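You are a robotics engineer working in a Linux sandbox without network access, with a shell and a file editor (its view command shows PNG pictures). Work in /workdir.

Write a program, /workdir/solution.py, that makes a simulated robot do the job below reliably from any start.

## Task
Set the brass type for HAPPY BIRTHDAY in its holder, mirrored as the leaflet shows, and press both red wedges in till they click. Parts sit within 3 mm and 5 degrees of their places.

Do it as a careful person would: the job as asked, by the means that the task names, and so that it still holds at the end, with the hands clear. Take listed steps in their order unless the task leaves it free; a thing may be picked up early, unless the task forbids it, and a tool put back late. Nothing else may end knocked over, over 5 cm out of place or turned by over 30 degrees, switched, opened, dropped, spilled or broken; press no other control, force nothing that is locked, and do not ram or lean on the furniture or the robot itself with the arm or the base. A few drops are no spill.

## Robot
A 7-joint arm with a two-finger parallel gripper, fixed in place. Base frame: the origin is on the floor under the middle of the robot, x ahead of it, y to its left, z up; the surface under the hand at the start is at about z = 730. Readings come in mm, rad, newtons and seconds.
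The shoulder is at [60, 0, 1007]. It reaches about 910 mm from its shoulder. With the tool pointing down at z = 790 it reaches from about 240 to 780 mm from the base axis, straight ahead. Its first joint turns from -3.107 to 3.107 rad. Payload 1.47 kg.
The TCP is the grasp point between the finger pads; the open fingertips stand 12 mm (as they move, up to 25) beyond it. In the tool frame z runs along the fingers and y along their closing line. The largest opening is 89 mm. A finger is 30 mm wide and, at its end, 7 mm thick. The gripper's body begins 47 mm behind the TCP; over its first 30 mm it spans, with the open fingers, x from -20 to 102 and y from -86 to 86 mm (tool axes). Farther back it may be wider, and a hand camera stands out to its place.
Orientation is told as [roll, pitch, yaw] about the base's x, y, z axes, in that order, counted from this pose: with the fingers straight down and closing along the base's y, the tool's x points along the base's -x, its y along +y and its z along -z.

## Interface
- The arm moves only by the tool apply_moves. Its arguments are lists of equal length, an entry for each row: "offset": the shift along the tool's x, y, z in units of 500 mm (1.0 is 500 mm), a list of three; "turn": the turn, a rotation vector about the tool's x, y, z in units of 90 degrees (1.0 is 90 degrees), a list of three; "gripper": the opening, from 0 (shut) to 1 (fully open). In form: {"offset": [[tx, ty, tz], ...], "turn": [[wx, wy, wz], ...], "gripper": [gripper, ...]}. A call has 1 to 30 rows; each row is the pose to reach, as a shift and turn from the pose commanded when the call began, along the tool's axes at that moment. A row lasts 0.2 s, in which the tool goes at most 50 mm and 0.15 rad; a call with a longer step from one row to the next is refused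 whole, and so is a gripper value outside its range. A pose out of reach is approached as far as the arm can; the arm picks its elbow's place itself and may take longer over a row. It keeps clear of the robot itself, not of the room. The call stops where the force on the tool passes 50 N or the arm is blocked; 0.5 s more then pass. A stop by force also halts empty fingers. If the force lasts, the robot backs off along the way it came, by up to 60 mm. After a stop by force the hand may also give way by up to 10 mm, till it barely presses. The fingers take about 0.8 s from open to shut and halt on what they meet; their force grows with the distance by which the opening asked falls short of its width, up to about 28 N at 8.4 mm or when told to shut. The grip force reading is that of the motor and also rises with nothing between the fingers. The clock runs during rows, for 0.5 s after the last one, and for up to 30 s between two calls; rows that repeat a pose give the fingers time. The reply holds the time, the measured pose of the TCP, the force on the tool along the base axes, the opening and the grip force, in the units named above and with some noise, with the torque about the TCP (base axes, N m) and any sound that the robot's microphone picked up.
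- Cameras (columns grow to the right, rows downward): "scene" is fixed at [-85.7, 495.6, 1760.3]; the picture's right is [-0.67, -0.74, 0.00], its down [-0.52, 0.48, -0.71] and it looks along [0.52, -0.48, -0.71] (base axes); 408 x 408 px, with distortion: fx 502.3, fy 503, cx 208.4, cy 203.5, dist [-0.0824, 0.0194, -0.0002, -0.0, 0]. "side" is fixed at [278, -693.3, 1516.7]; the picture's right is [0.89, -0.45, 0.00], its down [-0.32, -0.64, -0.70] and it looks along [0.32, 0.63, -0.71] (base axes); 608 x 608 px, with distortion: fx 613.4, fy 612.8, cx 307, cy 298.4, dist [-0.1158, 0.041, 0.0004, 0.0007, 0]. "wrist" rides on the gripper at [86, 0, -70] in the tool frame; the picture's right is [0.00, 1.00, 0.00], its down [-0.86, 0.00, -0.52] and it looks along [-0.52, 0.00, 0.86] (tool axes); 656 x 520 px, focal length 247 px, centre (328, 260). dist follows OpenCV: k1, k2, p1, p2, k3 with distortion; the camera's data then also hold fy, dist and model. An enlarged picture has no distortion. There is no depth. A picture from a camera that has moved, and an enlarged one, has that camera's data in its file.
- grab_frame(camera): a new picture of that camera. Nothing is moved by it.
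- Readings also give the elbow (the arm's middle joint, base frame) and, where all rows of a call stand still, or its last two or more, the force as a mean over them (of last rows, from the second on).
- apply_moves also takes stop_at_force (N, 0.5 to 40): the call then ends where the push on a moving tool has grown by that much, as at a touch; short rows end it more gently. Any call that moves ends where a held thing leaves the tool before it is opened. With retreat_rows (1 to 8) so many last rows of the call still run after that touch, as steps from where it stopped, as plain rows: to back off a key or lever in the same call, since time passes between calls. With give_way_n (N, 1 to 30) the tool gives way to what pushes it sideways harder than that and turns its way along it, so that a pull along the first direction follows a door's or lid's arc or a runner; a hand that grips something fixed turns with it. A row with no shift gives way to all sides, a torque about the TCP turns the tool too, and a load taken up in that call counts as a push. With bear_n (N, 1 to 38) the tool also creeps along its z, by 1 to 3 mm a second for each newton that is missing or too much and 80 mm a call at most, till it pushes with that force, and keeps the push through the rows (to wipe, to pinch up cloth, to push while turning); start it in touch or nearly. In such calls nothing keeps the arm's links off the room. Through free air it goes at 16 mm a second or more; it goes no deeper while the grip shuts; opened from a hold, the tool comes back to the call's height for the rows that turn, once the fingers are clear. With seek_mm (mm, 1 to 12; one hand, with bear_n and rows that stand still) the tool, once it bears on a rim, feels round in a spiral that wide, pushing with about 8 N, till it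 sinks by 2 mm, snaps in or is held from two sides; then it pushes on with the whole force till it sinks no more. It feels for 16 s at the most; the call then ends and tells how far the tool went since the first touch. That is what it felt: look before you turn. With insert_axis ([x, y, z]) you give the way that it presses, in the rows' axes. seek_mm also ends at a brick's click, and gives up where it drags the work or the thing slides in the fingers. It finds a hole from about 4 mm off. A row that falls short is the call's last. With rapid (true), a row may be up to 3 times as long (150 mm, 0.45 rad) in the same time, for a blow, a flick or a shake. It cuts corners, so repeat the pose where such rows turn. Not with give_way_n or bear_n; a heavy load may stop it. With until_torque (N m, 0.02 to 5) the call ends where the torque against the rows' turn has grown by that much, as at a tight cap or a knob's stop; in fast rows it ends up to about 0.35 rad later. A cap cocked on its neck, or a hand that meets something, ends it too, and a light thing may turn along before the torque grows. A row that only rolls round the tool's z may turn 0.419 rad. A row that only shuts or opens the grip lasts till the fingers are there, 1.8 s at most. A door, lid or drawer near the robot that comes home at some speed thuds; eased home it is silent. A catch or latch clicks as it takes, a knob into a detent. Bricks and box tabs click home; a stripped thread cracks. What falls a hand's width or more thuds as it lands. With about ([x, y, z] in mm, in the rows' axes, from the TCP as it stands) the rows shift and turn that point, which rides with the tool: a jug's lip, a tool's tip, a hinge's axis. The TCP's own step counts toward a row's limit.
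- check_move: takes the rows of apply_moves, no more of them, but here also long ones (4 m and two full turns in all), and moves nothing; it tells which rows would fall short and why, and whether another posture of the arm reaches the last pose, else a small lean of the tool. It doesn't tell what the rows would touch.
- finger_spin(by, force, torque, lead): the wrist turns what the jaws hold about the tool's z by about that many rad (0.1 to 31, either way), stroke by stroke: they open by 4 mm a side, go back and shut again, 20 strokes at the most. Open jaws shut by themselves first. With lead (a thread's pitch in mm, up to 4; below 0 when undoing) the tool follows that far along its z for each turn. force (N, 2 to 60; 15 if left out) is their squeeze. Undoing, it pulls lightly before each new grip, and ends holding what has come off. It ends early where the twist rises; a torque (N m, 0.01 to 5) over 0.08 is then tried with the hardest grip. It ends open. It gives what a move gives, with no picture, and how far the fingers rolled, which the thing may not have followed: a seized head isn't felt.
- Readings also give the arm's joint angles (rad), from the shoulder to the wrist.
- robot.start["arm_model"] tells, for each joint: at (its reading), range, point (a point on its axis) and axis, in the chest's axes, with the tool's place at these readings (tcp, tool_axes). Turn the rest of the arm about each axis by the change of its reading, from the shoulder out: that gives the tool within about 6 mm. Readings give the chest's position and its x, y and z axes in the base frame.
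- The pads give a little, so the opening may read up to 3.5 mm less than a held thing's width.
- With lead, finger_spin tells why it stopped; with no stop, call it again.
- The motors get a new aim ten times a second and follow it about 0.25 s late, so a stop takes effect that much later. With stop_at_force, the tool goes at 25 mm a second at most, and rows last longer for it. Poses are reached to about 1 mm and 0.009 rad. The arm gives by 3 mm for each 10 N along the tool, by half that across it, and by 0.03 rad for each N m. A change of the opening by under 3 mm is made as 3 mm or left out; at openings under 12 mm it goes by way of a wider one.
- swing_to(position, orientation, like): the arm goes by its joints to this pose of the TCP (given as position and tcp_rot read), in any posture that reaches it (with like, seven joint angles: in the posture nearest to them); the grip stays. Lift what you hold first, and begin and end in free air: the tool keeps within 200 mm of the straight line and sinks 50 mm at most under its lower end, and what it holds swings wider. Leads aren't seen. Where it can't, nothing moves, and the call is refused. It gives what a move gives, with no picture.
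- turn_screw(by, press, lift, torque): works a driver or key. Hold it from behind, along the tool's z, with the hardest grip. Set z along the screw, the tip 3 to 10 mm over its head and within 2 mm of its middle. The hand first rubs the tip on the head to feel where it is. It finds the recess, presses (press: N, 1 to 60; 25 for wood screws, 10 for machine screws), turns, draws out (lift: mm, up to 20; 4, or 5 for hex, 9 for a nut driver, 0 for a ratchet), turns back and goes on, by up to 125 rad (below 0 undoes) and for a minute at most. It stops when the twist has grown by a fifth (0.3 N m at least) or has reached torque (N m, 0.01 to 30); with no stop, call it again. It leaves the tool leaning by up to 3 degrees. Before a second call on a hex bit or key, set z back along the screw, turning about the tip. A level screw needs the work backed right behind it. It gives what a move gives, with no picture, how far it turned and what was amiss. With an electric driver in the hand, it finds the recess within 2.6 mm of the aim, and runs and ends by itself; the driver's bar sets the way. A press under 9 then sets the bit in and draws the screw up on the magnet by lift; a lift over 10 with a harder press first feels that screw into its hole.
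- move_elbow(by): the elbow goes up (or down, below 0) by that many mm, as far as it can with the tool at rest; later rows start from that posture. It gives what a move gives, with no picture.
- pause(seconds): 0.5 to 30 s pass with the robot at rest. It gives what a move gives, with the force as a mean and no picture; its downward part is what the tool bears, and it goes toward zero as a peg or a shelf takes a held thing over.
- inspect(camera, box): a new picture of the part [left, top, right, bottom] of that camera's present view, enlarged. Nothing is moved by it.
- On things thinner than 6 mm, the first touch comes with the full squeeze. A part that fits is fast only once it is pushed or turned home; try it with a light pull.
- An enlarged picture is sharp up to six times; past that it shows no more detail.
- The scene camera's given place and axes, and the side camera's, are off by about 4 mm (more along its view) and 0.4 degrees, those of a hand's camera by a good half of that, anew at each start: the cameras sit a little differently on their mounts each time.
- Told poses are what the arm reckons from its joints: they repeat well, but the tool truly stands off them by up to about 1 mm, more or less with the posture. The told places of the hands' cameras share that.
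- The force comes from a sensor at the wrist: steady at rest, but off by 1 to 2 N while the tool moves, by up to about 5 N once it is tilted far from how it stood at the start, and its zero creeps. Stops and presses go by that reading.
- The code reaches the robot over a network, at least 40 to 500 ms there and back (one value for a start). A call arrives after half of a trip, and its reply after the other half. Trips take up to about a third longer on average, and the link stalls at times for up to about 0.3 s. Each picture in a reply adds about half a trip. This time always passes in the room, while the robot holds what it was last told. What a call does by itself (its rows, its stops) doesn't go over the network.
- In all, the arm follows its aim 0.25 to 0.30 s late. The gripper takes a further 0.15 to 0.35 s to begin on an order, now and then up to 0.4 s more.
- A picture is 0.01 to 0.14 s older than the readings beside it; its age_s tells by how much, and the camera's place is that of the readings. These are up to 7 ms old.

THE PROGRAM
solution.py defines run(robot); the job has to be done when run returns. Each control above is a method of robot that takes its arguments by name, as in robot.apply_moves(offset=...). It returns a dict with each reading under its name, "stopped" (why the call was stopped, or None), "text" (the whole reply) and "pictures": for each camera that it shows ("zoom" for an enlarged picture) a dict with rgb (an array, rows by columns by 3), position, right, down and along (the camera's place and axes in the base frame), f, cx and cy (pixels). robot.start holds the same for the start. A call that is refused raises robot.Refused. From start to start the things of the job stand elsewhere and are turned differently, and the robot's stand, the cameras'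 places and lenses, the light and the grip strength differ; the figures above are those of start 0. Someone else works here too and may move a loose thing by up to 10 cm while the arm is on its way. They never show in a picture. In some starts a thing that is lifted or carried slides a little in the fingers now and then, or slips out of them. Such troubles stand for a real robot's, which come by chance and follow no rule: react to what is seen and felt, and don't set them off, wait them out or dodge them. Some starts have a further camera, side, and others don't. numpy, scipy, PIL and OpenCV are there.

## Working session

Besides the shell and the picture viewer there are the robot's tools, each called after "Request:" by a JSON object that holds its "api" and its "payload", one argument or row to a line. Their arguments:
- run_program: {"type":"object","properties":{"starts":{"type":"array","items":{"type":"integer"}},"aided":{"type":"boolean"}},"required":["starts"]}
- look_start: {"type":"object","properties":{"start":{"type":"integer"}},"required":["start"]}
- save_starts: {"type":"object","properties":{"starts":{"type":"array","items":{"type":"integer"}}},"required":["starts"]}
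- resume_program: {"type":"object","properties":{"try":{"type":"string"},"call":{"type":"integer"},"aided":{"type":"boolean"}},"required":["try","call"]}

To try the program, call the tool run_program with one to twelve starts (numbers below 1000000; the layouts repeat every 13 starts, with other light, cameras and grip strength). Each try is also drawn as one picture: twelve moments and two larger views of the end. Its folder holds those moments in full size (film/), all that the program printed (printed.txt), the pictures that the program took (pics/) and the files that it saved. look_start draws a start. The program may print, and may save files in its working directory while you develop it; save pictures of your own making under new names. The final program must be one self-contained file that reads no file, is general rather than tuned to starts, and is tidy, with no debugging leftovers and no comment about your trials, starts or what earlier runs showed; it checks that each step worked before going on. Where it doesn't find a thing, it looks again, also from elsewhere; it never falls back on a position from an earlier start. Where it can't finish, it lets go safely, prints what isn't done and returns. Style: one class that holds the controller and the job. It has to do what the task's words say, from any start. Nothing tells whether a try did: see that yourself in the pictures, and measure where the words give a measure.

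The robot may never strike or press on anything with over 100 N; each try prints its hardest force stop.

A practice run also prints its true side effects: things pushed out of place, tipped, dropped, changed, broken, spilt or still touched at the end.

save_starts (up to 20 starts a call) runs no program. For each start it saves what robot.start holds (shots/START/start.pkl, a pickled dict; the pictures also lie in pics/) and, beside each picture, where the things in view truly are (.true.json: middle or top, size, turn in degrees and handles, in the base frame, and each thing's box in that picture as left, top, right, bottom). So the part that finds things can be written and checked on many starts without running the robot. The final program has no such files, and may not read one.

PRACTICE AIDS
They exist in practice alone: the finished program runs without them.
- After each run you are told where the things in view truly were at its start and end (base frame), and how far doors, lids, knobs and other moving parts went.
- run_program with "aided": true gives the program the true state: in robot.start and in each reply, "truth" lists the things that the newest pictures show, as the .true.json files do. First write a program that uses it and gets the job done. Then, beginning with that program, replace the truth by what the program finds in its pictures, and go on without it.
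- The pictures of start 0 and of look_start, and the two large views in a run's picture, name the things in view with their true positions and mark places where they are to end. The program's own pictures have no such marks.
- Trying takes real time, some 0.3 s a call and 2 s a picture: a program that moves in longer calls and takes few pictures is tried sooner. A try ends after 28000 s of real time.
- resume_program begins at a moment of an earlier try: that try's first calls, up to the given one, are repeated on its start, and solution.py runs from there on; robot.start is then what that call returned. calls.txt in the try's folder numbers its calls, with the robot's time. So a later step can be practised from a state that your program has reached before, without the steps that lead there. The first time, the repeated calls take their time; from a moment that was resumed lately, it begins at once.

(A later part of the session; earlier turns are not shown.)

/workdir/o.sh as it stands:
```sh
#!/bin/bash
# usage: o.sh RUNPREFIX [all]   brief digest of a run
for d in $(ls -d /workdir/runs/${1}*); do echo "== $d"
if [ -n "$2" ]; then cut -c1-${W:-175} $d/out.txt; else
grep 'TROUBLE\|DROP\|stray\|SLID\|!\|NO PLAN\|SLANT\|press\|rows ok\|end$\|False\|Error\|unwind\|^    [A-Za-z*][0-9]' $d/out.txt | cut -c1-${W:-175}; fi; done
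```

```bash
cd /workdir && cat src/e_scene.py
```

```text
    # ---------------------------------------------------------------- the scene

    @staticmethod
    def from_above(view, image, height):
        """A map of the bench from a picture, true for things at the given height."""
        pixels = project(view, BENCH_GRID + UP * height)
        return sample(image, pixels) * sample(view.clear, pixels)

    @staticmethod
    def patches(mask):
        """The outlines, in base x and y, of a map's patches, without specks and holes."""
        mask = cv2.morphologyEx(mask.astype(np.uint8), cv2.MORPH_OPEN, np.ones((5, 5)))
        mask = cv2.morphologyEx(mask, cv2.MORPH_CLOSE, np.ones((9, 9)))
        contours = cv2.findContours(mask, cv2.RETR_EXTERNAL, cv2.CHAIN_APPROX_SIMPLE)[0]
        return [BENCH_GRID[contour[:, 0, 1], contour[:, 0, 0], :2].astype(np.float32) for contour in contours]

    def rectangle(self, mask, half, height):
        """The pose of a map's patch of a given size, with its y away from the robot, or None."""
        for outline in self.patches(mask):
            corners = cv2.boxPoints(cv2.minAreaRect(outline))
            short, long = sorted(np.diff(corners[:3], axis=0), key=np.linalg.norm)
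            if np.allclose(np.linalg.norm([long, short], axis=1) / 2, half[:2], rtol=0.1, atol=6):
                y = unit(np.r_[short, 0.0]) * np.sign(short @ corners.mean(0))
                return pose(np.c_[np.cross(y, UP), y, UP], np.r_[corners.mean(0), height])
        return None

    def read_bench(self):
        """Finds the mat, the board, the holder and the leaflet in a picture from high above."""
        view = self.mask(self.picture())
        colours = chroma(view.rgb)
        green = (colours.max(2) < -0.07) & (view.clear > 0)
        if green.mean() < 0.05:
            return False
        self.wood = np.median(colours[green], 0) + WOOD_MINUS_MAT
        view = self.classify(view)
        table = TABLE_GUESS if self.board is None else self.board[2, 3] - BOARD_HALF[2]
        top, rim_height = table + 2 * BOARD_HALF[2], table + 2 * BOARD_HALF[2] + 2 * HOLDER_HALF[2]
        wooden = to_map(np.abs(colours - self.wood).max(2) < 0.09)
        board = self.rectangle(self.from_above(view, wooden, top) > 0.5, BOARD_HALF, top - BOARD_HALF[2])
        if board is None:
            return False
        outside = (np.abs(moved(inv(board), BENCH_GRID)[..., :2]) - BOARD_HALF[:2]).max(2)
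        steel = (self.from_above(view, view.grey, rim_height) > 0.6) & (outside < 0)
        holder = self.rectangle(steel, HOLDER_HALF, rim_height)
        if holder is None:
            return False
        sides = [holder, holder @ pose(spin(2, 180))]
        handle, redness = np.linspace((0, 75, 0), (0, 130, 0), 20), colours[..., 0].copy()
        self.board = board
        self.holder = max(sides, key=lambda T: sample(redness, project(view, moved(T, handle))[None]).mean())
        white = to_map(np.abs(colours - self.wood - (-0.11, 0.23)).max(2) < 0.08)
        paper = (self.from_above(view, white, table) > 0.5) & (outside > 0) & (outside < 150)
        self.leaflet = self.find_leaflet(paper, table)
        self.fit_bench([view], (10, 6, 3, 2), 0)
        self.map_bench(view, table, outside)
        return True

    def map_bench(self, view, table, outside):
        """Notes where parts may lie and where they can be stood; outside maps the distance from the board."""
        mat = self.from_above(view, ~view.warm, table) > 0.6
        self.bench = np.zeros(mat.shape, np.uint8)
        cv2.fillConvexPoly(self.bench, cv2.convexHull(cv2.findNonZero(
            cv2.morphologyEx(mat.astype(np.uint8), cv2.MORPH_OPEN, np.ones((9, 9))))), 1)
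        hidden = self.from_above(view, view.clear, table) < 0.5
        self.bench = (cv2.erode(self.bench | hidden, np.ones((11, 11))) > 0) & (outside < 260)
        reach = np.linalg.norm((BENCH_GRID - self.shoulder)[..., :2], axis=2)
        free = self.bench & (outside > 70) & (reach > 430) & (reach < 560)
        self.spots = BENCH_GRID[::5, ::5][free[::5, ::5]]

    def find_leaflet(self, white, table):
        """The leaflet's pose, with its origin in the middle of its foot and its y up the sheet."""
        for outline in self.patches(white):
            corners = cv2.approxPolyDP(cv2.convexHull(outline), 12, True)[:, 0].astype(float)
            a, b = min(zip(corners, np.roll(corners, 1, 0)),
                       key=lambda side: np.linalg.norm(np.mean(side, 0) - self.board[:2, 3]))
            if abs(np.linalg.norm(b - a) / 2 - LEAFLET_HALF_WIDTH) < 40:
                middle, back = np.r_[(a + b) / 2, table], np.cross(UP, unit(np.r_[b - a, 0]))
                back *= np.sign(back @ (middle - self.board[:3, 3]))
                return pose(np.c_[np.cross(back, UP), back, UP] @ spin(0, 90 - LEAFLET_LEAN), middle)
        return None

    def fit_holder(self, views, reaches, freedom):
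        """Fits the outline of the holder's rim."""
        outline = pieces(rim(*HOLDER_HALF[:2]), 10)
        return self.align(self.holder, views, lambda T, view: [(view.grey, outline, True)], reaches, freedom,
                          drift=0.4 if len(views) > 1 else 0.01)

    def fit_bench(self, views, reaches, rise):
        """Fits the outlines of holder, board and leaflet; rise is the doubt about their height."""
        fit = self.fit_holder(views, reaches, (8, 8, rise, 0, 0, 0.05))
        self.holder = fit.pose
        lift = UP * ((self.holder - self.board)[2, 3] - 2 * HOLDER_HALF[2] - BOARD_HALF[2])
        slab = solid([(z, *BOARD_HALF[:2]) for z in (-BOARD_HALF[2], BOARD_HALF[2])])

        def board_marks(T, view):
            return [(view.warm, pieces(silhouette(slab, moved(inv(T), view.pose[:3, 3]))[0], 20), True)]

        self.board = self.align(shifted(self.board, lift), views, board_marks, reaches, (8, 8, 0, 0, 0, 0.05)).pose
        if self.leaflet is not None:
            corners = np.array([(-1, 150, 0), (-1, 0, 0), (1, 0, 0), (1, 150, 0)]) * (LEAFLET_HALF_WIDTH, 1, 1)
            outline = pieces(zip(corners, corners[1:]), 20)
            axes = np.c_[self.leaflet[:3, 0], np.cross(UP, self.leaflet[:3, 0]), UP]
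            self.leaflet = self.align(shifted(self.leaflet, lift), views, lambda T, view: [(view.warm, outline, True)],
                                      reaches, (8, 8, 0, 0.05 * (len(views) == 1), 0, 0.05), axes).pose
        return fit.match

    def find_bench(self):
        """Looks round for the board, calibrates the camera and looks at the board again."""
        for bearing, reach in ((0, 480), (30, 480), (-30, 480), (0, 560), (60, 480), (-60, 480)):
            self.swing(pose(attitude(180 + bearing, 25), spin(2, bearing) @ (reach, 0, TABLE_GUESS + 370)))
            self.set_opening(FULL_OPENING)
            if self.read_bench():
                self.calibrate()
                self.travel(pose(self.board[:3, :3] @ attitude(270, 25), moved(self.board, (0, -130, 365))))
                if self.read_bench():
                    return
        raise RuntimeError("the board with the holder is not to be seen")

    def fixtures(self):
        """The handle and the leaflet, whose colours must not be taken for parts."""
        found = [self.holder @ box((-5, HOLDER_HALF[1], -14), (5, 60, -4)),
                 self.holder @ box((-11, 60, -18), (11, 148, 4))]
        if self.leaflet is not None:
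            found.append(self.leaflet @ box((-LEAFLET_HALF_WIDTH, -2, -10), (LEAFLET_HALF_WIDTH, LEAFLET_HEIGHT, 0)))
        return found

    def table(self):
        return np.array([box((-2000, -2000, 0), (2000, 2000, self.board[2, 3] - BOARD_HALF[2]))])

    def hulls(self, but=None):
        """The boxes of all parts, loose and set."""
        return ([part.pose @ part.hull for part in self.parts if part is not but]
                + [self.holder @ slot.place @ slot.part.hull for slot in self.slots if slot.filled])

    def obstacles(self, but=None):
        """The boxes of everything that the hand has to keep off, with the table first."""
        (x, y, z), (length, width) = HOLDER_HALF, CHANNEL_HALF
        walls = [box((-x, ROW_OFFSET + width, -2 * z), (x, y, 0)), box((length, -y, -2 * z), (x, y, 0)),
                 box((-x, 0, -2 * z), (x, ROW_OFFSET - width, 0)), box((-x, 0, -2 * z), (x, y, -CHANNEL_DEPTH))]
        walls = [self.holder @ pose(spin(2, turn)) @ wall for wall in walls for turn in (0, 180)]
        board = self.board @ box(-BOARD_HALF, BOARD_HALF)
        return np.r_[self.table(), [board] + walls + self.fixtures() + self.hulls(but)]

    def on_bench(self, view):
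        """The pixels of a picture in which a loose part might show."""
        rows, columns = np.mgrid[:view.clear.shape[0]:4, :view.clear.shape[1]:4]
        slopes = (np.dstack([columns, rows]) - view.centre) / view.f
        rays = np.dstack([slopes, np.ones(rows.shape)]) @ view.pose[:3, :3].T
        points = view.pose[:3, 3] + rays * ((self.board[2, 3] - view.pose[2, 3]) / np.minimum(rays[..., 2:], -0.05))
        inside = sample(to_map(self.bench), (points - BENCH_GRID[0, 0])[..., 1::-1] / 4)
        return blank(cv2.resize(inside, view.clear.shape[::-1]) * (view.clear == 255), view, self.fixtures(), 1)

    def painted(self, view):
        """The pixels of a picture that show brass or red on the bench."""
        return np.maximum(view.brass, view.red) * self.on_bench(view) / 255

    def try_place(self, place, views, paint, least):
        """Adds the part at a place, if the pictures show one that is not known yet."""
        if any(self.sees(view, place) for view in views):
            part = self.recognise(place, views, paint)
            if part.score > least and self.has_room(part):
                self.parts.append(part)

    def has_room(self, part):
        """Whether a part could be where it is said to be, beside those that are known."""
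        return gaps(np.array([part.pose @ part.hull]), np.array([*self.table(), *self.hulls()]))[0] > -7

    def detect(self, views, suspects=()):
        """Adds the parts at suspected places, then those that account for the pictures' paint, the plainest first."""
        places = BENCH_GRID + UP * (self.level(BENCH_GRID)[..., None] + 11)
        pixels = [project(view, places) for view in views]
        seen = [sample(self.on_bench(view), spots) for view, spots in zip(views, pixels)]
        for paint in ("red", "brass"):
            for place in suspects:
                self.try_place(place, views, paint, 0.45)
            untried = self.bench.copy()
            for _ in range(30):
                votes = 0
                for view, spots, weight in zip(views, pixels, seen):
                    unknown = sample(blank(getattr(view, paint).copy(), view, self.hulls()), spots)
                    votes += cv2.GaussianBlur(ramp(unknown, 0.5, 1) * weight, (0, 0), 2) * weight
                votes *= untried / np.maximum(sum(seen), 1)
                place = places[np.unravel_index(votes.argmax(), votes.shape)]
                if votes.max() < 0.1:
                    break
                untried &= np.linalg.norm(places - place, axis=2) > 8
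                self.try_place(place, views, paint, 0.25)

    def survey(self):
        """Takes stock of everything from six places above the board."""
        views = []
        for x, y, tilt in [(x, -170, 30) for x in (240, 0, -240)] + [(x, 40, 14) for x in (-220, 0, 220)]:
            eye = moved(self.board, np.r_[(x, y) + self.rng.uniform(-15, 15, 2), 320])
            for change in (0, -10, 10, -20):
                stand = self.eye_at(eye, self.board[:3, :3] @ attitude(270, tilt + change))
                if self.reaches(stand):
                    self.travel(stand, FULL_OPENING)
                    views.append(self.classify(self.mosaic()))
                    break
        if self.fit_bench(views, (6, 3, 1.5, 1), 5) < 0.4:
            self.spots = None
            raise RuntimeError("the holder is not where it was")
        self.take_stock(views)

    def take_stock(self, views):
        """Finds the loose parts. A row counts as set up to its first gap, and where a loose part hides it."""
        slots = [slot for row in self.rows if not row[-1].locked for slot in row if slot.tried]
        shown = [self.seated(slot, views) for slot in slots]
        for slot, seated in zip(slots, shown):
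            slot.filled |= seated
        self.parts = []
        hidden = [slot for slot, seated in zip(slots, shown) if slot.filled and not seated]
        self.detect(views, [moved(self.holder @ slot.place, (x, 0, 23)) for slot in hidden for x in (0, -10, 10)])
        lost = [slot for slot in hidden if not self.is_covered(slot)]
        for slot in lost:
            slot.filled = False
        for row in self.rows:
            for before, slot in zip(row, row[1:]):
                if slot.filled and not before.filled:
                    slot.filled = False
                    lost.append(slot)
        if lost:
            self.detect(views)

    def is_covered(self, slot):
        """Whether a loose part lies above a slot."""
        above = self.holder @ slot.place @ box((-20, -20, 20), (20, 20, 60))
        return any(gaps(np.array([part.pose @ part.hull]), above[None])[0] < 0 for part in self.parts)

    def is_stray(self, part):
        """Whether a loose part lies on or in the holder, or on another part."""
        above = self.holder @ box(-HOLDER_HALF * (1, 1, 0), (*HOLDER_HALF[:2], 80))
        return gaps(np.array([part.pose @ part.hull]), above[None])[0] < -1.5 \
            or part.pose[2, 3] > self.level(part.pose[:3, 3], -10) + 22

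    def look_round(self, part):
        """Looks closely at a part from its sides, and replaces it by what that shows."""
        self.intent, place, views = part.pose, part.pose[:3, 3], []
        movers, obstacles = hand(FULL_OPENING, FULL_OPENING), self.obstacles()
        side = part.pose[:3, np.abs(part.pose[2, :3]).argmin()]
        stands = []
        for yaw in 180 + np.degrees(np.arctan2(side[1], side[0])) + np.arange(4) * 90:
            for tilt, aside, distance in itertools.product((-15, -5, 5, 20, 35), (0, 20, -20), (180, 240)):
                R = attitude(yaw + aside, tilt)
                stand = self.eye_at(place - distance * R @ self.mount[:3, :3] @ unit(np.array([0, -0.1, 1])), R)
                if gaps(stand @ movers, obstacles)[0] > 15 and self.reaches(stand):
                    stands.append(stand)
                    break
        for stand in sorted(stands, key=self.twist, reverse=bool(self.twist(self.aim) > 0)):
            self.travel(stand, FULL_OPENING)
            views.append(self.classify(self.close_up(place + CORNERS * 28)))
        self.parts = [other for other in self.parts if other is not part]
        found = self.study(part, views)
        if found.score < 0.42:
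            raise RuntimeError("a part is not where it was")
        found.staged, found.studied = part.staged, True
        self.parts.append(found)
        self.detect(views)

    def study(self, part, views):
        """The best account of what the pictures show at the place of a part."""
        found = [self.settle(self.refine(part, views, (3, 2, 1.2, 0.8), FREE))]
        for spread, storey in itertools.product((0, 6, 10, 14), (0, 22)):
            found.append(self.recognise(part.pose[:3, 3] + spread * self.rng.normal(size=3), views, part.paint, storey))
            best = max(found, key=lambda fit: fit.score + 0.15 * (fit.label is not None) + self.has_room(fit))
            if best.score > (0.5 if best.label == WEDGE else 0.65):
                break
        return best

    def setbacks(self, place):
        """How often a step near a place has failed."""
        return sum(np.linalg.norm(T[:3, 3] - place) < 50 for T in self.shunned)

    def expect_nothing_new(self, view, place):
        """Makes sure that a picture shows no unknown part near a place."""
        grid = place + np.stack(np.meshgrid(np.arange(-45, 46.0), np.arange(-45, 46.0), 0.0), -1)[:, :, 0]
        unknown = blank(self.painted(view), view, self.hulls(), 5)
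        if (sample(unknown, project(view, grid)) > 0.8).sum() > 100 * 2 ** self.setbacks(place):
            raise RuntimeError("something lies where nothing was")

    def seated(self, slot, views):
        """Whether the pictures show the right part standing in a slot."""
        goal = self.holder @ slot.place
        views = [view for view in views if self.sees(view, moved(goal, UP * 12))]
        if not views:
            return False
        views = sorted(views, key=lambda view: -self.facing(view, goal))[:3]
        if slot.part.label == WEDGE:
            return np.mean([self.face_picture(view, goal, slot.part.half[2] + 1, 3, view.red) for view in views]) > 0.6
        freedom = (2, 2, 1, 0.03, 0.03, 0.03)
        fits = [self.refine(new_part(label, goal), views, (2.5, 1.5, 1, 0.7), freedom, body=False) for label in GLYPHS]
        best = max(fits, key=lambda fit: fit.score + (fit.likeness or 0))
        distance, angle = difference(goal, best.pose)
        plain = best.score > 0.5 and (best.likeness or 0) > 0.65
        return best.label == slot.part.label and plain and distance < 3 and angle < 5
```

```bash
cd /workdir && cat src/f_plan.py src/g_job.py
```

```text
    # ---------------------------------------------------------------- planning a move

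    @staticmethod
    def lay_out(text, y):
        """The slots of a row in reading order, with that of its wedge at the end."""
        row, edge = [], CHANNEL_HALF[0]
        for label in list(text) + [WEDGE]:
            part = new_part(label, pose())
            x = (edge - CHANNEL_HALF[0]) / 2 if label == WEDGE else edge - 0.1 - part.half[0]
            edge = x - part.half[0]
            row.append(Record(part=part, place=pose(p=(x, y, part.half[2] - CHANNEL_DEPTH)),
                              tried=False, filled=False, locked=False, failures=0))
        return row

    @staticmethod
    def grips(part, skew, roll):
        """Ways to hold a part, in its own frame: the tool's axes with many places for the TCP.

        With a skew, the fingers are turned by so many degrees against its sides and meet two upright edges.
        With a roll, they lean against its sides, so that one of them meets only a top edge.
        """
        depths, offsets = (*range(3 if roll else 4, 11), 12, 14, 16, 19), np.arange(-14.0, 15)
        depth, offset = (grid.ravel() for grid in np.meshgrid(depths, offsets))
        upright = np.abs(part.pose[2, :3]).argmax()
        for axis, sign, angle in itertools.product(range(3), (1, -1), range(0, 360, 5)):
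            y, z = np.eye(3)[axis] * sign, spin(axis, angle)[:, (axis + 1) % 3]
            R = spin(upright, skew) @ np.c_[np.cross(y, z), y, z] @ spin(0, roll)
            _, askew, rising = part.pose[2, :3] @ R
            if abs(askew) > 0.65 or rising > -0.45 or skew and axis == upright:
                continue
            low, high = -part.half, part.half
            if part.label == WEDGE and axis != 2:
                low[2] = WEDGE_LEVELS[1][0]
            ranges = [[high[k]] if k == axis else np.arange(low[k] + 0.5, high[k]) for k in range(3)]
            mirror = 1 - 2 * np.eye(3)[axis]
            if skew:
                ranges = [ranges[k] if k == upright else [high[k] * np.sign(R[k, 1])] for k in range(3)]
                mirror = 2 * np.eye(3)[upright] - 1
            contact = np.array(list(itertools.product(*ranges)))
            contact = np.array([contact, contact * mirror]) @ R
            middle, tip = contact[..., 0].mean(), contact[..., 2].min(1).max() - 0.5 + depth
            between = np.abs(contact[..., 0] - (middle + offset)[:, None, None]) < 14.5
            area = (between & (contact[..., 2] < tip[:, None, None] - 0.25)).sum(2).min(1) * (10 if skew else 1)
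            enough = 500 if axis == 2 and part.label is not None and not skew else 160
            width = 2 * np.abs(R[:, 1]) @ np.diag(part.hull)[:3]
            places = np.c_[middle + offset, np.full(len(tip), part.hull[:3, 3] @ R[:, 1]), tip - fingertip(width)]
            quality = 18 * np.minimum(area / enough, 1) - 0.2 * np.abs(offset) - 0.05 * depth - 0.6 * abs(roll)
            firm = area > enough / 8 + 20
            yield Record(R=R, width=width, places=places[firm] @ R.T, quality=quality[firm])

    def rests(self, part, slot, anyhow=False):
        """The poses that would bring a part nearer to its slot, each with its worth.

        Those on the mat are given at the base's origin: on one of its sides, or else tilted as it is.
        """
        found = []
        if slot and part.label == slot.part.label:
            found.append(Record(pose=self.holder @ slot.place, slot=slot, worth=80))
        sides = [turn_between(up, UP) for up in (UP, *np.eye(3)[:2], *-np.eye(3)[:2])] + [spin(0, 180)]
        for R, worth in [(side, 24) for side in sides] + [(part.pose[:3, :3], 0)]:
            if anyhow or R[2, 2] - part.pose[2, 2] > (0.5 if part.staged else -0.5):
                height = self.board[2, 3] - BOARD_HALF[2] - moved(pose(R) @ part.hull, CORNERS)[:, 2].min()
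                found.append(Record(pose=pose(R, UP * height), slot=None, worth=worth + 38 * R[2, 2]))
        return found

    @staticmethod
    def room(T, grips, spread, obstacles):
        """The hand's clearance for each place of a family of grips on a part at T."""
        middle = grips.places.mean(0)
        return gaps(T @ pose(grips.R, middle) @ hand(grips.width, grips.width + 2 * spread), obstacles,
                    (grips.places - middle) @ T[:3, :3].T)

    def options(self, part, slot, families, spread):
        """Pairs of a grip and a rest with room at both ends, best first; no spread means it is held already."""
        obstacles, options = self.obstacles(part), []
        rests = self.rests(part, slot, not spread)
        for grips in families:
            merit, tool = grips.quality, part.pose @ pose(grips.R)
            if spread:
                room = self.room(part.pose, grips, spread, obstacles)
                merit = np.where(room > 0.8, merit + 4 * np.minimum(room, 3.5) + 2 * spread, -np.inf)
                merit += 20 * -tool[2, 2] - abs(self.twist(tool)) ** 2 / 2
            for rest in rests if np.isfinite(merit).any() else ():
                _, askew, upright = -(rest.pose[:3, :3] @ grips.R)[2]
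                if upright < 0.45 or abs(askew) > 0.55 or rest.slot and (upright < 0.85 or abs(grips.R[1, 1]) < 0.9):
                    continue
                room = self.room(rest.pose, grips, 3, obstacles if rest.slot else self.table())
                total = np.where(room > (1.2 if spread else 0.1), merit + 3 * np.minimum(room, 2), -np.inf)
                if np.isfinite(total.max()):
                    options.append(Record(grip=pose(grips.R, grips.places[total.argmax()]), rest=rest,
                                          width=grips.width, opening=grips.width + 2 * spread,
                                          merit=total.max() + rest.worth + (60 if rest.slot else 20) * (upright - 1)))
        return options

    def destination(self, part, option):
        """Where an option puts the part: in its slot, or on a free spot of the mat; None if it cannot."""
        if option.rest.slot:
            goals = [option.rest.pose]
        else:
            others = np.array([other.pose[:3, 3] for other in self.parts if other is not part] + [self.holder[:3, 3]])
            nearest = np.linalg.norm((self.spots[:, None] - others)[..., :2], axis=2).min(1)
            cost = np.linalg.norm(self.spots - self.holder[:3, 3] * (1, 1, 0), axis=1) - 5 * np.minimum(nearest, 100)
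            goals = [pose(spin(2, yaw), spot) @ option.rest.pose
                     for spot in self.spots[np.argsort(cost)[:12:4]] for yaw in range(0, 360, 20)]

            def strain(goal):
                tool = goal @ option.grip
                outward = unit(goal[:3, 3] * (1, 1, 0))
                winding = abs(self.twist(tool) - self.twist(part.pose @ option.grip) / 2)
                return winding + 3 * abs(tool[:3, 2] @ outward + 0.1) + 6 * abs(goal[:3, 2] @ outward)
            goals.sort(key=strain)
        movers, obstacles = hand(option.width, option.width + 6), self.obstacles(part)
        for goal in goals[:24]:
            tool = goal @ option.grip
            if (option.rest.slot or gaps(tool @ movers, obstacles[1:])[0] > 12) \
                    and self.reaches(tool, shifted(tool, UP * 35), tool @ pose(p=-UP * HOVER)):
                return goal
        return None

    def plan(self, part, slot):
        """The best way to take a part and put it in its slot, or nearer to that, or at least into the open."""
        return self.choose(part, slot, [(0, 0)]) or self.choose(part, None, SLANTS)

    def choose(self, part, slot, slants):
        """The best of the options with the given pairs of skew and roll that the arm can carry out, or None."""
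        families = [grips for slant in slants for grips in self.grips(part, *slant) if len(grips.places)]
        spreads = (5.5, 3.5) if part.label is None else (4, 2)
        options = [option for spread in spreads for option in self.options(part, slot, families, spread)]
        obstacles = self.obstacles(part)
        for option, failed in itertools.product(options, self.shunned):
            if np.linalg.norm((part.pose @ option.grip - failed)[:3] * (4, 4, 4, 0.05)) < 2:
                option.merit -= 12
        for option in sorted(options, key=lambda option: -option.merit):
            tool = part.pose @ option.grip
            hover = tool @ pose(p=-UP * HOVER)
            if gaps(hover @ hand(option.width, option.opening), obstacles)[0] > 5 \
                    and self.reaches(tool, hover, shifted(tool, UP * 45)):
                option.goal, option.square = self.destination(part, option), not np.any(slants)
                if option.goal is not None:
                    return option
        return None

    def replan(self, slot):
        """The best place for the part in the hand, as it is held now."""
        width = 2 * np.abs(self.grip[:3, 1]) @ np.diag(self.held.hull)[:3]
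        family = Record(R=self.grip[:3, :3], width=width, places=self.grip[None, :3, 3], quality=np.zeros(1))
        for option in sorted(self.options(self.held, slot, [family], 0), key=lambda option: -option.merit):
            option.goal = self.destination(self.held, option)
            if option.goal is not None:
                return option
        raise RuntimeError("the part cannot be put down as it is held")

    # ---------------------------------------------------------------- handling one part

    def relocate(self, part):
        """Corrects a part's pose by a close look; tells whether it lay about as expected."""
        view = self.classify(self.close_up(part.pose[:3, 3] + CORNERS * (38, 38, 12)))
        freedom = (2.5, 2.5, 0.5, 0.005, 0.005, 0.08) if part.flat else (2, 2, 1, 0.05, 0.05, 0.08)
        found = self.refine(part, [view], (4, 2.5, 1.5, 1, 0.7), freedom)
        found = self.best_twin(found, [view], freedom, 0.01 if part.label == "H" and found.likeness else 0.15)
        if found.score < 0.3 or (found.likeness or 1) < 0.9 * self.facing(view, found.pose) - 0.2:
            raise RuntimeError("a part is not where it was")
        distance, angle = difference(part.pose, found.pose)
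        part.pose = found.pose
        self.expect_nothing_new(view, part.pose[:3, 3])
        return distance < 4 and angle < 6

    def pick(self, part, slot):
        """Takes a part and lifts it, along the tool if the reach asks for that; gives the plan for it, if any."""
        for _ in range(3):
            plan = self.plan(part, slot)
            if plan is None:
                return None
            self.intent = part.pose @ plan.grip
            self.travel(self.intent @ pose(p=-UP * HOVER), plan.opening)
            if self.relocate(part):
                break
        else:
            raise RuntimeError("a part does not show clearly")
        tool = part.pose @ plan.grip
        self.move(self.line(self.aim, tool @ pose(p=-UP * (HOVER - 15))))
        arrived = self.feel(tool) < 3
        if arrived:
            self.set_opening(0)
        least, most = (-5, 1.5 if part.label else 3) if plan.square else (-0.6 * plan.width, 3)
        if not (arrived and least < self.reading["width"] - plan.width < most):
            self.let_go(plan.opening)
            raise RuntimeError("the fingers did not get hold of a part as planned")
        error = (inv(self.measured()) @ part.pose - inv(plan.grip))[:3, 3]
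        self.held, self.grip = part, inv(shifted(inv(plan.grip), error * (1, 0, 1)))
        if not self.follow(self.line(self.aim, shifted(self.aim, UP * 45), 15)):
            self.move(self.line(self.aim, tool @ pose(p=-UP * HOVER), 15))
        return plan

    def has_slid(self):
        """Tells by sight whether a known part has moved in the fingers, and if so finds how it sits now."""
        part, tool = self.held, self.measured()
        if self.reading["width"] < 3:
            raise RuntimeError("the part slipped out of the fingers")
        if part.label is None:
            return False
        part.pose = tool @ inv(self.grip)
        view = self.classify(self.close_up(part.pose[:3, 3] + CORNERS * 22))
        ray = unit(part.pose[:3, 3] - view.pose[:3, 3])
        axes = np.c_[np.cross(tool[:3, 1], ray), tool[:3, 1], ray]

        def fit(doubt, drop=0, pitch=0):
            start = pose(rot(axes[:, 1] * pitch) @ part.pose[:3, :3], part.pose[:3, 3] - UP * drop)
            return self.refine(new_part(part.label, start), [view], (3, 2, 1.2, 0.7, 0.7),
                               (2, 0.3, doubt, 0, 0.06, 0), axes)

        def slide(fitted):
            return np.divide(difference(fitted.pose, part.pose), (1.2, 3)).max()

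        found = fit(0)
        if found.score < 0.6 or slide(found) > 1:
            others = [fit(1, *guess) for guess in itertools.product((1, 4, 7, 10), (-0.1, 0, 0.1))]
            found = max([found] + others, key=lambda fitted: fitted.score - 0.025 * slide(fitted))
        if found.score < 0.45 or slide(found) < 1:
            return False
        part.pose, self.grip = found.pose, inv(found.pose) @ tool
        return True

    def check_place(self, plan):
        """Makes sure that the place below is free, and finds the holder anew if that is the place."""
        self.intent, self.held.pose = plan.goal, self.measured() @ inv(self.grip)
        if not plan.rest.slot:
            place = plan.goal[:3, 3]
            return self.expect_nothing_new(self.classify(self.close_up(place + CORNERS * (45, 45, 12))), place)
        view = self.classify(self.close_up(moved(self.holder, CORNERS * (HOLDER_HALF + 6))))
        self.expect_nothing_new(view, plan.goal[:3, 3])
        blank(view.clear, view, self.hulls())
        fit = self.fit_holder([view], (4, 2, 1, 0.7), (2, 2, 1, 0.003, 0.003, 0.01))
        if fit.match < 0.5:
            raise RuntimeError("the holder is not where it was")
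        found = pose(turn_between(fit.pose[:3, 2], UP) @ fit.pose[:3, :3], fit.pose[:3, 3])
        plan.goal, self.holder = found @ plan.rest.slot.place, shifted(found, UP * (self.holder - found)[2, 3])

    def lead(self, plan):
        """The way from where a type is let down to its place against its neighbour."""
        slot = plan.rest.slot
        return 5 * self.holder[:3, 0] * (slot is not None and slot.part.label != WEDGE)

    def lower(self, plan, aside):
        """Lowers the held part until it stands, and pushes type up to its neighbour; tells whether it got down."""
        tool, lead = shifted(plan.goal @ self.grip, aside * self.holder[:3, 1]), self.lead(plan)
        self.move(self.line(self.aim, shifted(tool, UP * 27 - lead)))
        self.feel(shifted(tool, -UP * 3 - lead), 6 if plan.rest.slot else 4)
        height = (self.measured() - tool)[2, 3]
        if height > (6 if lead.any() else 9):
            self.follow(self.line(self.aim, shifted(self.aim, UP * (32 - height)), 15))
            return False
        if lead.any():
            self.feel(shifted(tool, UP * (height + 0.3) + 0.3 * lead), 5)
        return True

    def put(self, plan, slot):
        """Carries the held part to its place and sets it down."""
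        part = self.held
        for aside in (0, 0, 0.7, -0.7, 1.3, -1.3):
            self.travel(shifted(plan.goal @ self.grip, UP * 32 - self.lead(plan)))
            if self.has_slid():
                plan = self.replan(plan.rest.slot)
                if not plan.rest.slot:
                    continue
            self.check_place(plan)
            if self.lower(plan, aside):
                break
        else:
            raise RuntimeError("the part met something on its way down")
        self.let_go(plan.width + 6)
        self.settle(part)
        part.staged, part.studied = not plan.rest.slot, False
        if plan.rest.slot:
            self.parts = [other for other in self.parts if other is not part]
            slot.tried = True
            slot.filled = self.seated(slot, [self.classify(self.close_up(plan.goal[:3, 3] + CORNERS * 25))])
            if not slot.filled:
                raise RuntimeError("the part does not stand in its slot")

    def let_go(self, opening):
        """Opens the fingers and draws them back."""
        if self.held is not None:
            self.held.pose = self.measured() @ inv(self.grip)
        self.set_opening(opening)
        self.held = None
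        self.move(self.line(self.aim, self.aim @ pose(p=-UP * HOVER), 20))

    def empty_hand(self):
        """Sets down whatever the fingers still hold, on the mat if there is a way there."""
        if self.held is None or self.reading["width"] < 3:
            self.held = None
            return
        try:
            plan = self.replan(None)
            self.travel(shifted(plan.goal @ self.grip, UP * 32))
        except (RuntimeError, self.robot.Refused) as trouble:
            print(f"The part is set down where it is: {trouble}.")
        self.feel(shifted(self.aim, UP * (TABLE_GUESS - self.aim[2, 3])), 4)
        self.let_go(self.reading["width"] + 6)

    # ---------------------------------------------------------------- the job

    def advance(self, slot):
        """Does the next thing that brings the right part nearer to a slot, after clearing the holder."""
        label, wanted = slot.part.label, {other.part.label for other in self.slots if not other.filled} | {None}
        parts = [part for part in self.parts if part.label in wanted]
        strays = sorted(filter(self.is_stray, parts), key=lambda part: -part.pose[2, 3])
        known = sorted((part for part in parts if part.label == label),
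                       key=lambda part: (not part.staged, -part.pose[2, 2]))
        unread = sorted((part for part in parts if part.label is None and label != WEDGE),
                        key=lambda part: (part.studied, not part.staged,
                                          np.abs(np.sort(part.half) - np.sort(slot.part.half)).sum()))
        likely = sorted(known + unread, key=lambda part: self.setbacks(part.pose[:3, 3]) // 3)
        blocking = [part for part in parts if not part.staged
                    and any(0 < difference(part.pose, other.pose)[0] < 60 for other in strays + likely)]
        for part in strays + likely + blocking:
            if not (part.studied or part.flat and part.score > {None: 1, WEDGE: 0.5}.get(part.label, 0.75)):
                return self.look_round(part)
            plan = self.pick(part, slot)
            if plan is not None:
                return self.put(plan, slot)
        doubtful = [part for part in self.parts
                    if part.paint == slot.part.paint and not part.studied and part.score < 0.85]
        if not doubtful:
            raise RuntimeError(f"no {label} is to be had")
        return self.look_round(min(doubtful, key=lambda part: part.score))

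    def press(self, slot):
        """Presses a wedge with the shut fingers, clear of the type, ever harder until it clicks."""
        top = (-2.5, 0, slot.part.half[2] + fingertip(0))
        tools = [self.holder @ slot.place @ pose(attitude(yaw), top) for yaw in (90, 270)]
        tool = min(tools, key=lambda T: abs(self.twist(T)))
        self.travel(shifted(tool, UP * 25), 0)
        self.feel(shifted(tool, -UP * 2), 3)
        for force in (12, 18, 24, 30, 37):
            if not self.clicked():
                self.follow([self.aim] * 7, bear_n=force)
        slot.locked = self.clicked() and (self.measured() - tool)[2, 3] < 2.5
        self.follow(self.line(self.aim, shifted(self.aim, UP * 50), 15))
        self.aim = self.measured()
        if not slot.locked:
            slot.tried = slot.filled = False
            raise RuntimeError("a wedge does not click")

    def clicked(self):
        return any(sound in str(self.reading.get("heard")) for sound in ("snap", "click"))

    def check_rows(self):
        """Looks from two sides at all that has been set."""
        views = []
        for aside in (50, -50):
            self.travel(self.holder @ self.eye_at(np.array([aside, 20, 230]), attitude(270, 20)), FULL_OPENING)
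            views.append(self.classify(self.close_up(moved(self.holder, CORNERS * (HOLDER_HALF + 12)))))
        self.holder = self.fit_holder(views, (4, 2, 1, 0.7), (2, 2, 1, 0, 0, 0.02)).pose
        if not all(self.seated(slot, views) for slot in self.slots if slot.filled):
            raise RuntimeError("the rows do not look right")

    def attempt(self):
        """Takes stock and does all that is left to do."""
        if self.spots is None:
            self.find_bench()
        else:
            self.unwind()
        self.survey()
        for slot in self.slots:
            self.current = slot
            if slot is self.rows[0][-1] and not slot.filled:
                self.check_rows()
            for _ in range(20):
                if not slot.filled:
                    self.advance(slot)
            if not slot.filled:
                raise RuntimeError(f"the {slot.part.label} does not get to its slot")
            if slot.part.label == WEDGE and not slot.locked:
                self.press(slot)
        self.check_rows()

    def work(self):
        """Does the job, starting afresh after each trouble, until one slot has had too many."""
        while self.current.failures < 8:
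            try:
                self.empty_hand()
                self.attempt()
                print("Both rows are set and locked.")
                return
            except Exception as trouble:
                print(f"Starting afresh: {trouble}.")
                self.current.failures += 1
                self.shunned.append(self.intent)
        self.give_up()

    def give_up(self):
        """Lets go, lifts the hand and tells what is left."""
        try:
            self.empty_hand()
            self.follow(self.line(self.aim, shifted(self.aim, UP * 60)))
        except Exception as trouble:
            print(f"The hand could not be cleared: {trouble}.")
        left = [f"set the {slot.part.label}" for slot in self.slots if not slot.filled]
        left += ["press a wedge home" for slot in self.slots if slot.part.label == WEDGE and not slot.locked]
        print("Not done:", ", ".join(left) or "confirm by sight that the rows are right")


def run(robot):
    Typesetter(robot).work()
```

View /workdir/runs/039_start8/drop9.jpg

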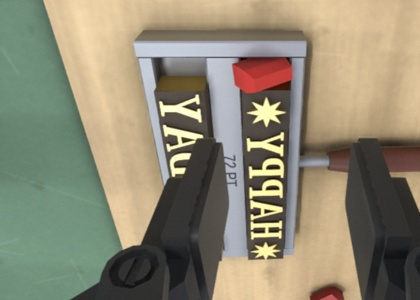

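```bash
cd /workdir && cat dev/lean.py; cat dev/rp.py; W=170 ./o.sh 039_start5 1 | tail -60
```

```text
class Dropper(Dev):
    drops = 0; dice = np.random.default_rng(int(time.time()) + os.getpid())
    def put(s, plan, slot):
        k = [x is slot for x in s.slots].index(True)
        if not (plan.rest.slot and s.drops < 9 and slot.failures < 2 and k > 0 and s.dice.random() < (0.45 if k < 15 else 0.9)): return super().put(plan, slot)
        s.drops += 1; sg = s.dice.choice((-1, 1))
        at = np.r_[slot.place[0, 3] - s.dice.uniform(2, 9) * (k < 15), slot.place[1, 3] + sg * s.dice.uniform(2, 6), slot.place[2, 3] + s.dice.uniform(22, 36)]
        goal = s.holder @ pose(spin(2, s.dice.uniform(-6, 6)) @ spin(0, sg * s.dice.uniform(0, 25)), at) @ s.grip
        s.travel(shifted(goal, UP * 20)); s.feel(goal, 3)
        s.set_opening(plan.width + 12); lab = s.held.label; s.held = None
        s.move(s.line(s.aim, shifted(s.aim, UP * 60)))
        v = Typesetter.close_up(s, moved(s.holder, CORNERS * (110, 70, 25))); cv2.imwrite(f'drop{s.drops}.jpg', cv2.resize(v.rgb, (420, 300))[..., ::-1])
        th = s.robot.truth; th = th['things'] if isinstance(th, dict) and 'things' in th else th
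        odd = [list(t.values())[:5] for t in th if np.abs(moved(inv(s.holder), t['centre'])[:2] / (125, 75)).max() < 1 and (t['centre'][2] not in (757, 759) or list(t.values())[4] > 3)]
        s.say('DROP', s.drops, lab, 'slot', k, [(o[0][:9], o[1], o[3], o[4]) for o in odd])
        raise RuntimeError('test drop')
Dev0, Dev = Dev, Dropper
"""Offline replay of recorded perception calls with the current src code."""
import pickle, zlib, glob, sys, time
exec(''.join(open(f).read() for f in sorted(glob.glob('/workdir/src/*.py'))))
np.set_printoptions(precision=2, suppress=True, linewidth=200)
_l = open('/workdir/dev/log.py').read(); exec(_l[_l.index('def overlay'):_l.index('class Dev')])
class Off(Typesetter):
    def __init__(s): s.stencils = {l: s.stencil(l) for l in GLYPHS}
    def travel(s, *a): pass
    def close_up(s, p): return s.queue.pop(0)
    def mosaic(s): return s.queue.pop(0)
    def classify(s, v):
        r = super().classify(v); r.rgb = v.rgb; return r
def view(d): return Record(rgb=cv2.imdecode(d['jpg'], 1), clear=cv2.imdecode(d['clear'], 0), pose=d['pose'], f=d['f'], centre=d['centre'])
def rundir(run): return sorted(glob.glob(f'/workdir/runs/{run}*'))[-1]
def records(run, kinds=None, at=None, cls=None):
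    with open(rundir(run) + '/rec.pkl', 'rb') as f:
        while True:
            try: n, kind, blob, seen = pickle.load(f)
            except EOFError: return
            if kinds and kind not in kinds or at is not None and n not in at: continue
            d, args = pickle.loads(zlib.decompress(blob)); s = (cls or Off)(); s.__dict__.update(d)
            s.views = [view(v) for v in seen]; s.queue = list(s.views)
            yield n, kind, s, args
def sheet(ims, f='/tmp/a.jpg', cols=7):
    ims = list(ims) + [np.zeros_like(ims[0])] * (-len(ims) % cols)
    cv2.imwrite(f, np.vstack([np.hstack(ims[i:i + cols]) for i in range(0, len(ims), cols)])[..., ::-1])
def states(run):
    out = {}
    with open(rundir(run) + '/states.pkl', 'rb') as f:
        while True:
            try: n, d = pickle.load(f)
            except EOFError: return out
            s = Off(); s.__dict__.update(d); s.__dict__.update(pickle.load(open(rundir(run) + '/bench.pkl', 'rb'))); s.reading = dict(width=89.); out[n] = s
def reround(s, part):
    """look_round without moving"""
    views = [s.classify(v) for v in s.views]; s.parts = [p for p in s.parts if p is not part]; return s.study(part, views), views
[1156 1974s] plan wedge [420.1 240.6 740. ] up[0. 0. 1.] q0.61 L0.00 -> SLOT merit 135 w25/33 tilt 0/0 tw -1.2/1.9 g[-9.9  0.  26.8] 0.4s
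[1158 1976s]   hover d [ 0.05 -0.31  0.31] 0.4deg q0.68 L0.00
[1160 1981s]   feel [-0.21 -0.45  0.35] F [ 0.2 -0.3 -0.4]
[1164 1994s]   feel [-0.13 -0.35 -0.38] F [ 0.5 -0.1 -0.2]
[1167 1997s] DROP 8 wedge slot 16 [('locking w', [561.0, 172.0, 762.0], -93.0, 142)]
[1167 1997s] TROUBLE RuntimeError('test drop') ['put']
[1167 1997s]   unwind [ 0.42  0.3  -0.08  1.93  0.02  0.88  1.96]
[1201 2035s] survey 3 holder [585.24  95.08 757.28] -1.5704 board [620.45  95.39 734.78] leaf (array([783.76, 124.52, 730.28]), array([ 0.43, -0.01,  0.9 ])) 38s ########
    w0.29 K0.90 E0.94
    stray wedge [559.8 174.2 757.3] up[ 0. -0.  1.] q0.29 L0.00 [ 6.8 12.5 10. ]
[1209 2060s] round wedge [559.8 174.2 757.3] up[ 0. -0.  1.] q0.29 L0.00 -> wedge [611.9 168.3 812.7] up[ 0.08  0.73 -0.67] q0.47 L0.00
[1209 2060s] plan wedge [611.9 168.3 812.7] up[ 0.08  0.73 -0.67] q0.47 L0.00 -> mat[400. 320. 743.] up[0. 1. 0.] merit 87 w14/22 tilt 23/20 tw 0.1/1.6 g[ 0.  23.3 -5.1] 
[1211 2069s]   hover d [-3.29  7.18  0.12] 175.7deg q0.50 L0.00
[1211 2069s] plan wedge [611.1 174.7 812.7] up[ 0.09  0.72 -0.68] q0.47 L0.00 -> mat[400. 320. 743.] up[0. 1. 0.] merit 86 w14/22 tilt 24/20 tw 0.2/1.6 g[ 0.  23.3 -5.1] 
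[1213 2071s]   hover d [-0.21  1.98  0.03] 2.6deg q0.54 L0.00
[1215 2076s]   feel [ 0.46 -0.29 -0.52] F [ 0.  -0.4 -0.9]
[1218 2082s] TROUBLE RuntimeError('the fingers did not get hold of a part as planned') ['pick']
[1218 2082s]   unwind [ 0.28  0.17  0.09  2.23 -0.59  0.41  0.81]
[1252 2117s] survey 3 holder [585.48  94.93 756.71] -1.5711 board [620.31  95.17 734.21] leaf (array([784.03, 123.86, 729.71]), array([ 0.43, -0.01,  0.9 ])) 37s ########
    w0.28 K0.90 E0.95
    stray wedge [561.7 174.3 756.7] up[-0. -0.  1.] q0.28 L0.00 [ 6.8 12.5 10. ]
[1260 2142s] round wedge [561.7 174.3 756.7] up[-0. -0.  1.] q0.28 L0.00 -> wedge [551.  175.5 818.2] up[-0.39 -0.61  0.69] q0.36 L0.00
[1260 2142s] TROUBLE RuntimeError('a part is not where it was') ['look_round', 'look_round']
[1260 2142s]   unwind [ 0.38  0.31 -0.15  2.04  0.43  0.79  1.49]
[1296 2184s] survey 3 holder [585.39  95.22 756.95] -1.5713 board [620.43  95.64 734.45] leaf (array([783.57, 123.89, 729.95]), array([ 0.43, -0.01,  0.9 ])) 34s ########
    w0.33 K0.90 E0.94
    stray wedge [559.7 172.8 764.8] up[-0.06  0.43 -0.9 ] q0.33 L0.00 [ 6.8 12.5 10. ]
[1304 2209s] round wedge [559.7 172.8 764.8] up[-0.06  0.43 -0.9 ] q0.33 L0.00 -> wedge [560.4 172.4 762.1] up[ 0.   0.6 -0.8] q0.54 L0.00
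[1304 2209s] NO PLAN wedge [560.4 172.4 762.1] up[ 0.   0.6 -0.8] q0.54 L0.00
[1304 2209s] NO PLAN wedge [560.4 172.4 762.1] up[ 0.   0.6 -0.8] q0.54 L0.00
[1304 2209s] TROUBLE RuntimeError('no wedge is to be had') []
[1304 2209s]   unwind [0.16 0.27 0.07 2.07 0.34 0.75 1.63]
[1340 2261s] survey 3 holder [585.21  94.85 756.74] -1.5711 board [620.42  95.06 734.24] leaf (array([784.26, 124.07, 729.74]), array([ 0.43, -0.01,  0.9 ])) 29s ########
    w0.35 K0.89 E0.94
    stray wedge [559.8 172.5 765.1] up[-0.12  0.24 -0.96] q0.35 L0.00 [ 6.8 12.5 10. ]
[1348 2286s] round wedge [559.8 172.5 765.1] up[-0.12  0.24 -0.96] q0.35 L0.00 -> wedge [543.8 173.  829.9] up[-0.08 -0.46  0.89] q0.54 L0.00
[1348 2286s] plan wedge [543.8 173.  829.9] up[-0.08 -0.46  0.89] q0.54 L0.00 -> mat[420. 240. 740.] up[0. 0. 1.] merit 126 w14/22 tilt 13/15 tw 0.6/0.4 g[ 0.  -6.3 26.9]
[1350 2293s]   hover d [0. 0. 0.] 0.0deg q0.00 L0.00
[1350 2293s] TROUBLE RuntimeError('a part is not where it was') ['pick', 'relocate', 'relocate']
[1350 2293s]   unwind [0.01 0.35 0.27 1.75 0.1  1.19 0.5 ]
[1387 2330s] survey 3 holder [585.6   95.2  757.07] -1.5708 board [620.57  95.53 734.57] leaf (array([783.86, 124.12, 730.07]), array([ 0.43, -0.01,  0.9 ])) 33s ########
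    w0.28 K0.90 E0.94
    stray wedge [561.7 173.2 757.1] up[-0. -0.  1.] q0.28 L0.00 [ 6.8 12.5 10. ]
[1395 2355s] round wedge [561.7 173.2 757.1] up[-0. -0.  1.] q0.28 L0.00 -> wedge [549.  173.9 819.4] up[-0.01 -0.98  0.2 ] q0.42 L0.00
[1395 2355s] TROUBLE RuntimeError('a part is not where it was') ['look_round', 'look_round']
[1395 2355s]   unwind [0.19 0.3  0.05 2.04 0.35 0.78 1.54]
[1429 2394s] survey 3 holder [585.21  94.93 757.08] -1.5707 board [620.3   95.23 734.58] leaf (array([783.49, 123.99, 730.08]), array([ 0.43, -0.01,  0.9 ])) 29s ########
    w0.29 K0.89 E0.93
    stray wedge [559.9 173.4 757.1] up[0. 0. 1.] q0.29 L0.00 [ 6.8 12.5 10. ]
[1437 2419s] round wedge [559.9 173.4 757.1] up[0. 0. 1.] q0.29 L0.00 -> wedge [548.9 175.  818.3] up[ 0.03  0.93 -0.37] q0.45 L0.00
[1437 2419s] plan wedge [548.9 175.  818.3] up[ 0.03  0.93 -0.37] q0.45 L0.00 -> mat[400. 320. 743.] up[0. 1. 0.] merit 88 w14/22 tilt 17/5 tw 0.3/1.6 g[ 0.  23.8  1.3] 0
[1439 2427s]   hover d [ 0.1   0.   -0.03] 0.1deg q0.00 L0.00
[1439 2427s] TROUBLE RuntimeError('a part is not where it was') ['pick', 'relocate', 'relocate']
[1439 2427s]   unwind [0.14 0.55 0.18 1.49 0.02 1.39 0.29]
[1473 2461s] survey 3 holder [585.4   95.   756.34] -1.5712 board [620.31  95.76 733.84] leaf (array([784.32, 123.96, 729.34]), array([ 0.43, -0.01,  0.9 ])) 30s ########
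    w0.26 K0.91 E0.94
    stray wedge [559.8 174.7 756.3] up[-0.  0.  1.] q0.26 L0.00 [ 6.8 12.5 10. ]
[1481 2486s] round wedge [559.8 174.7 756.3] up[-0.  0.  1.] q0.26 L0.00 -> wedge [558.7 172.4 758.6] up[ 0.01 -0.22 -0.97] q0.30 L0.00
[1481 2486s] TROUBLE RuntimeError('a part is not where it was') ['look_round', 'look_round']
[1482 2491s] MB 340 cpu 209 end
```

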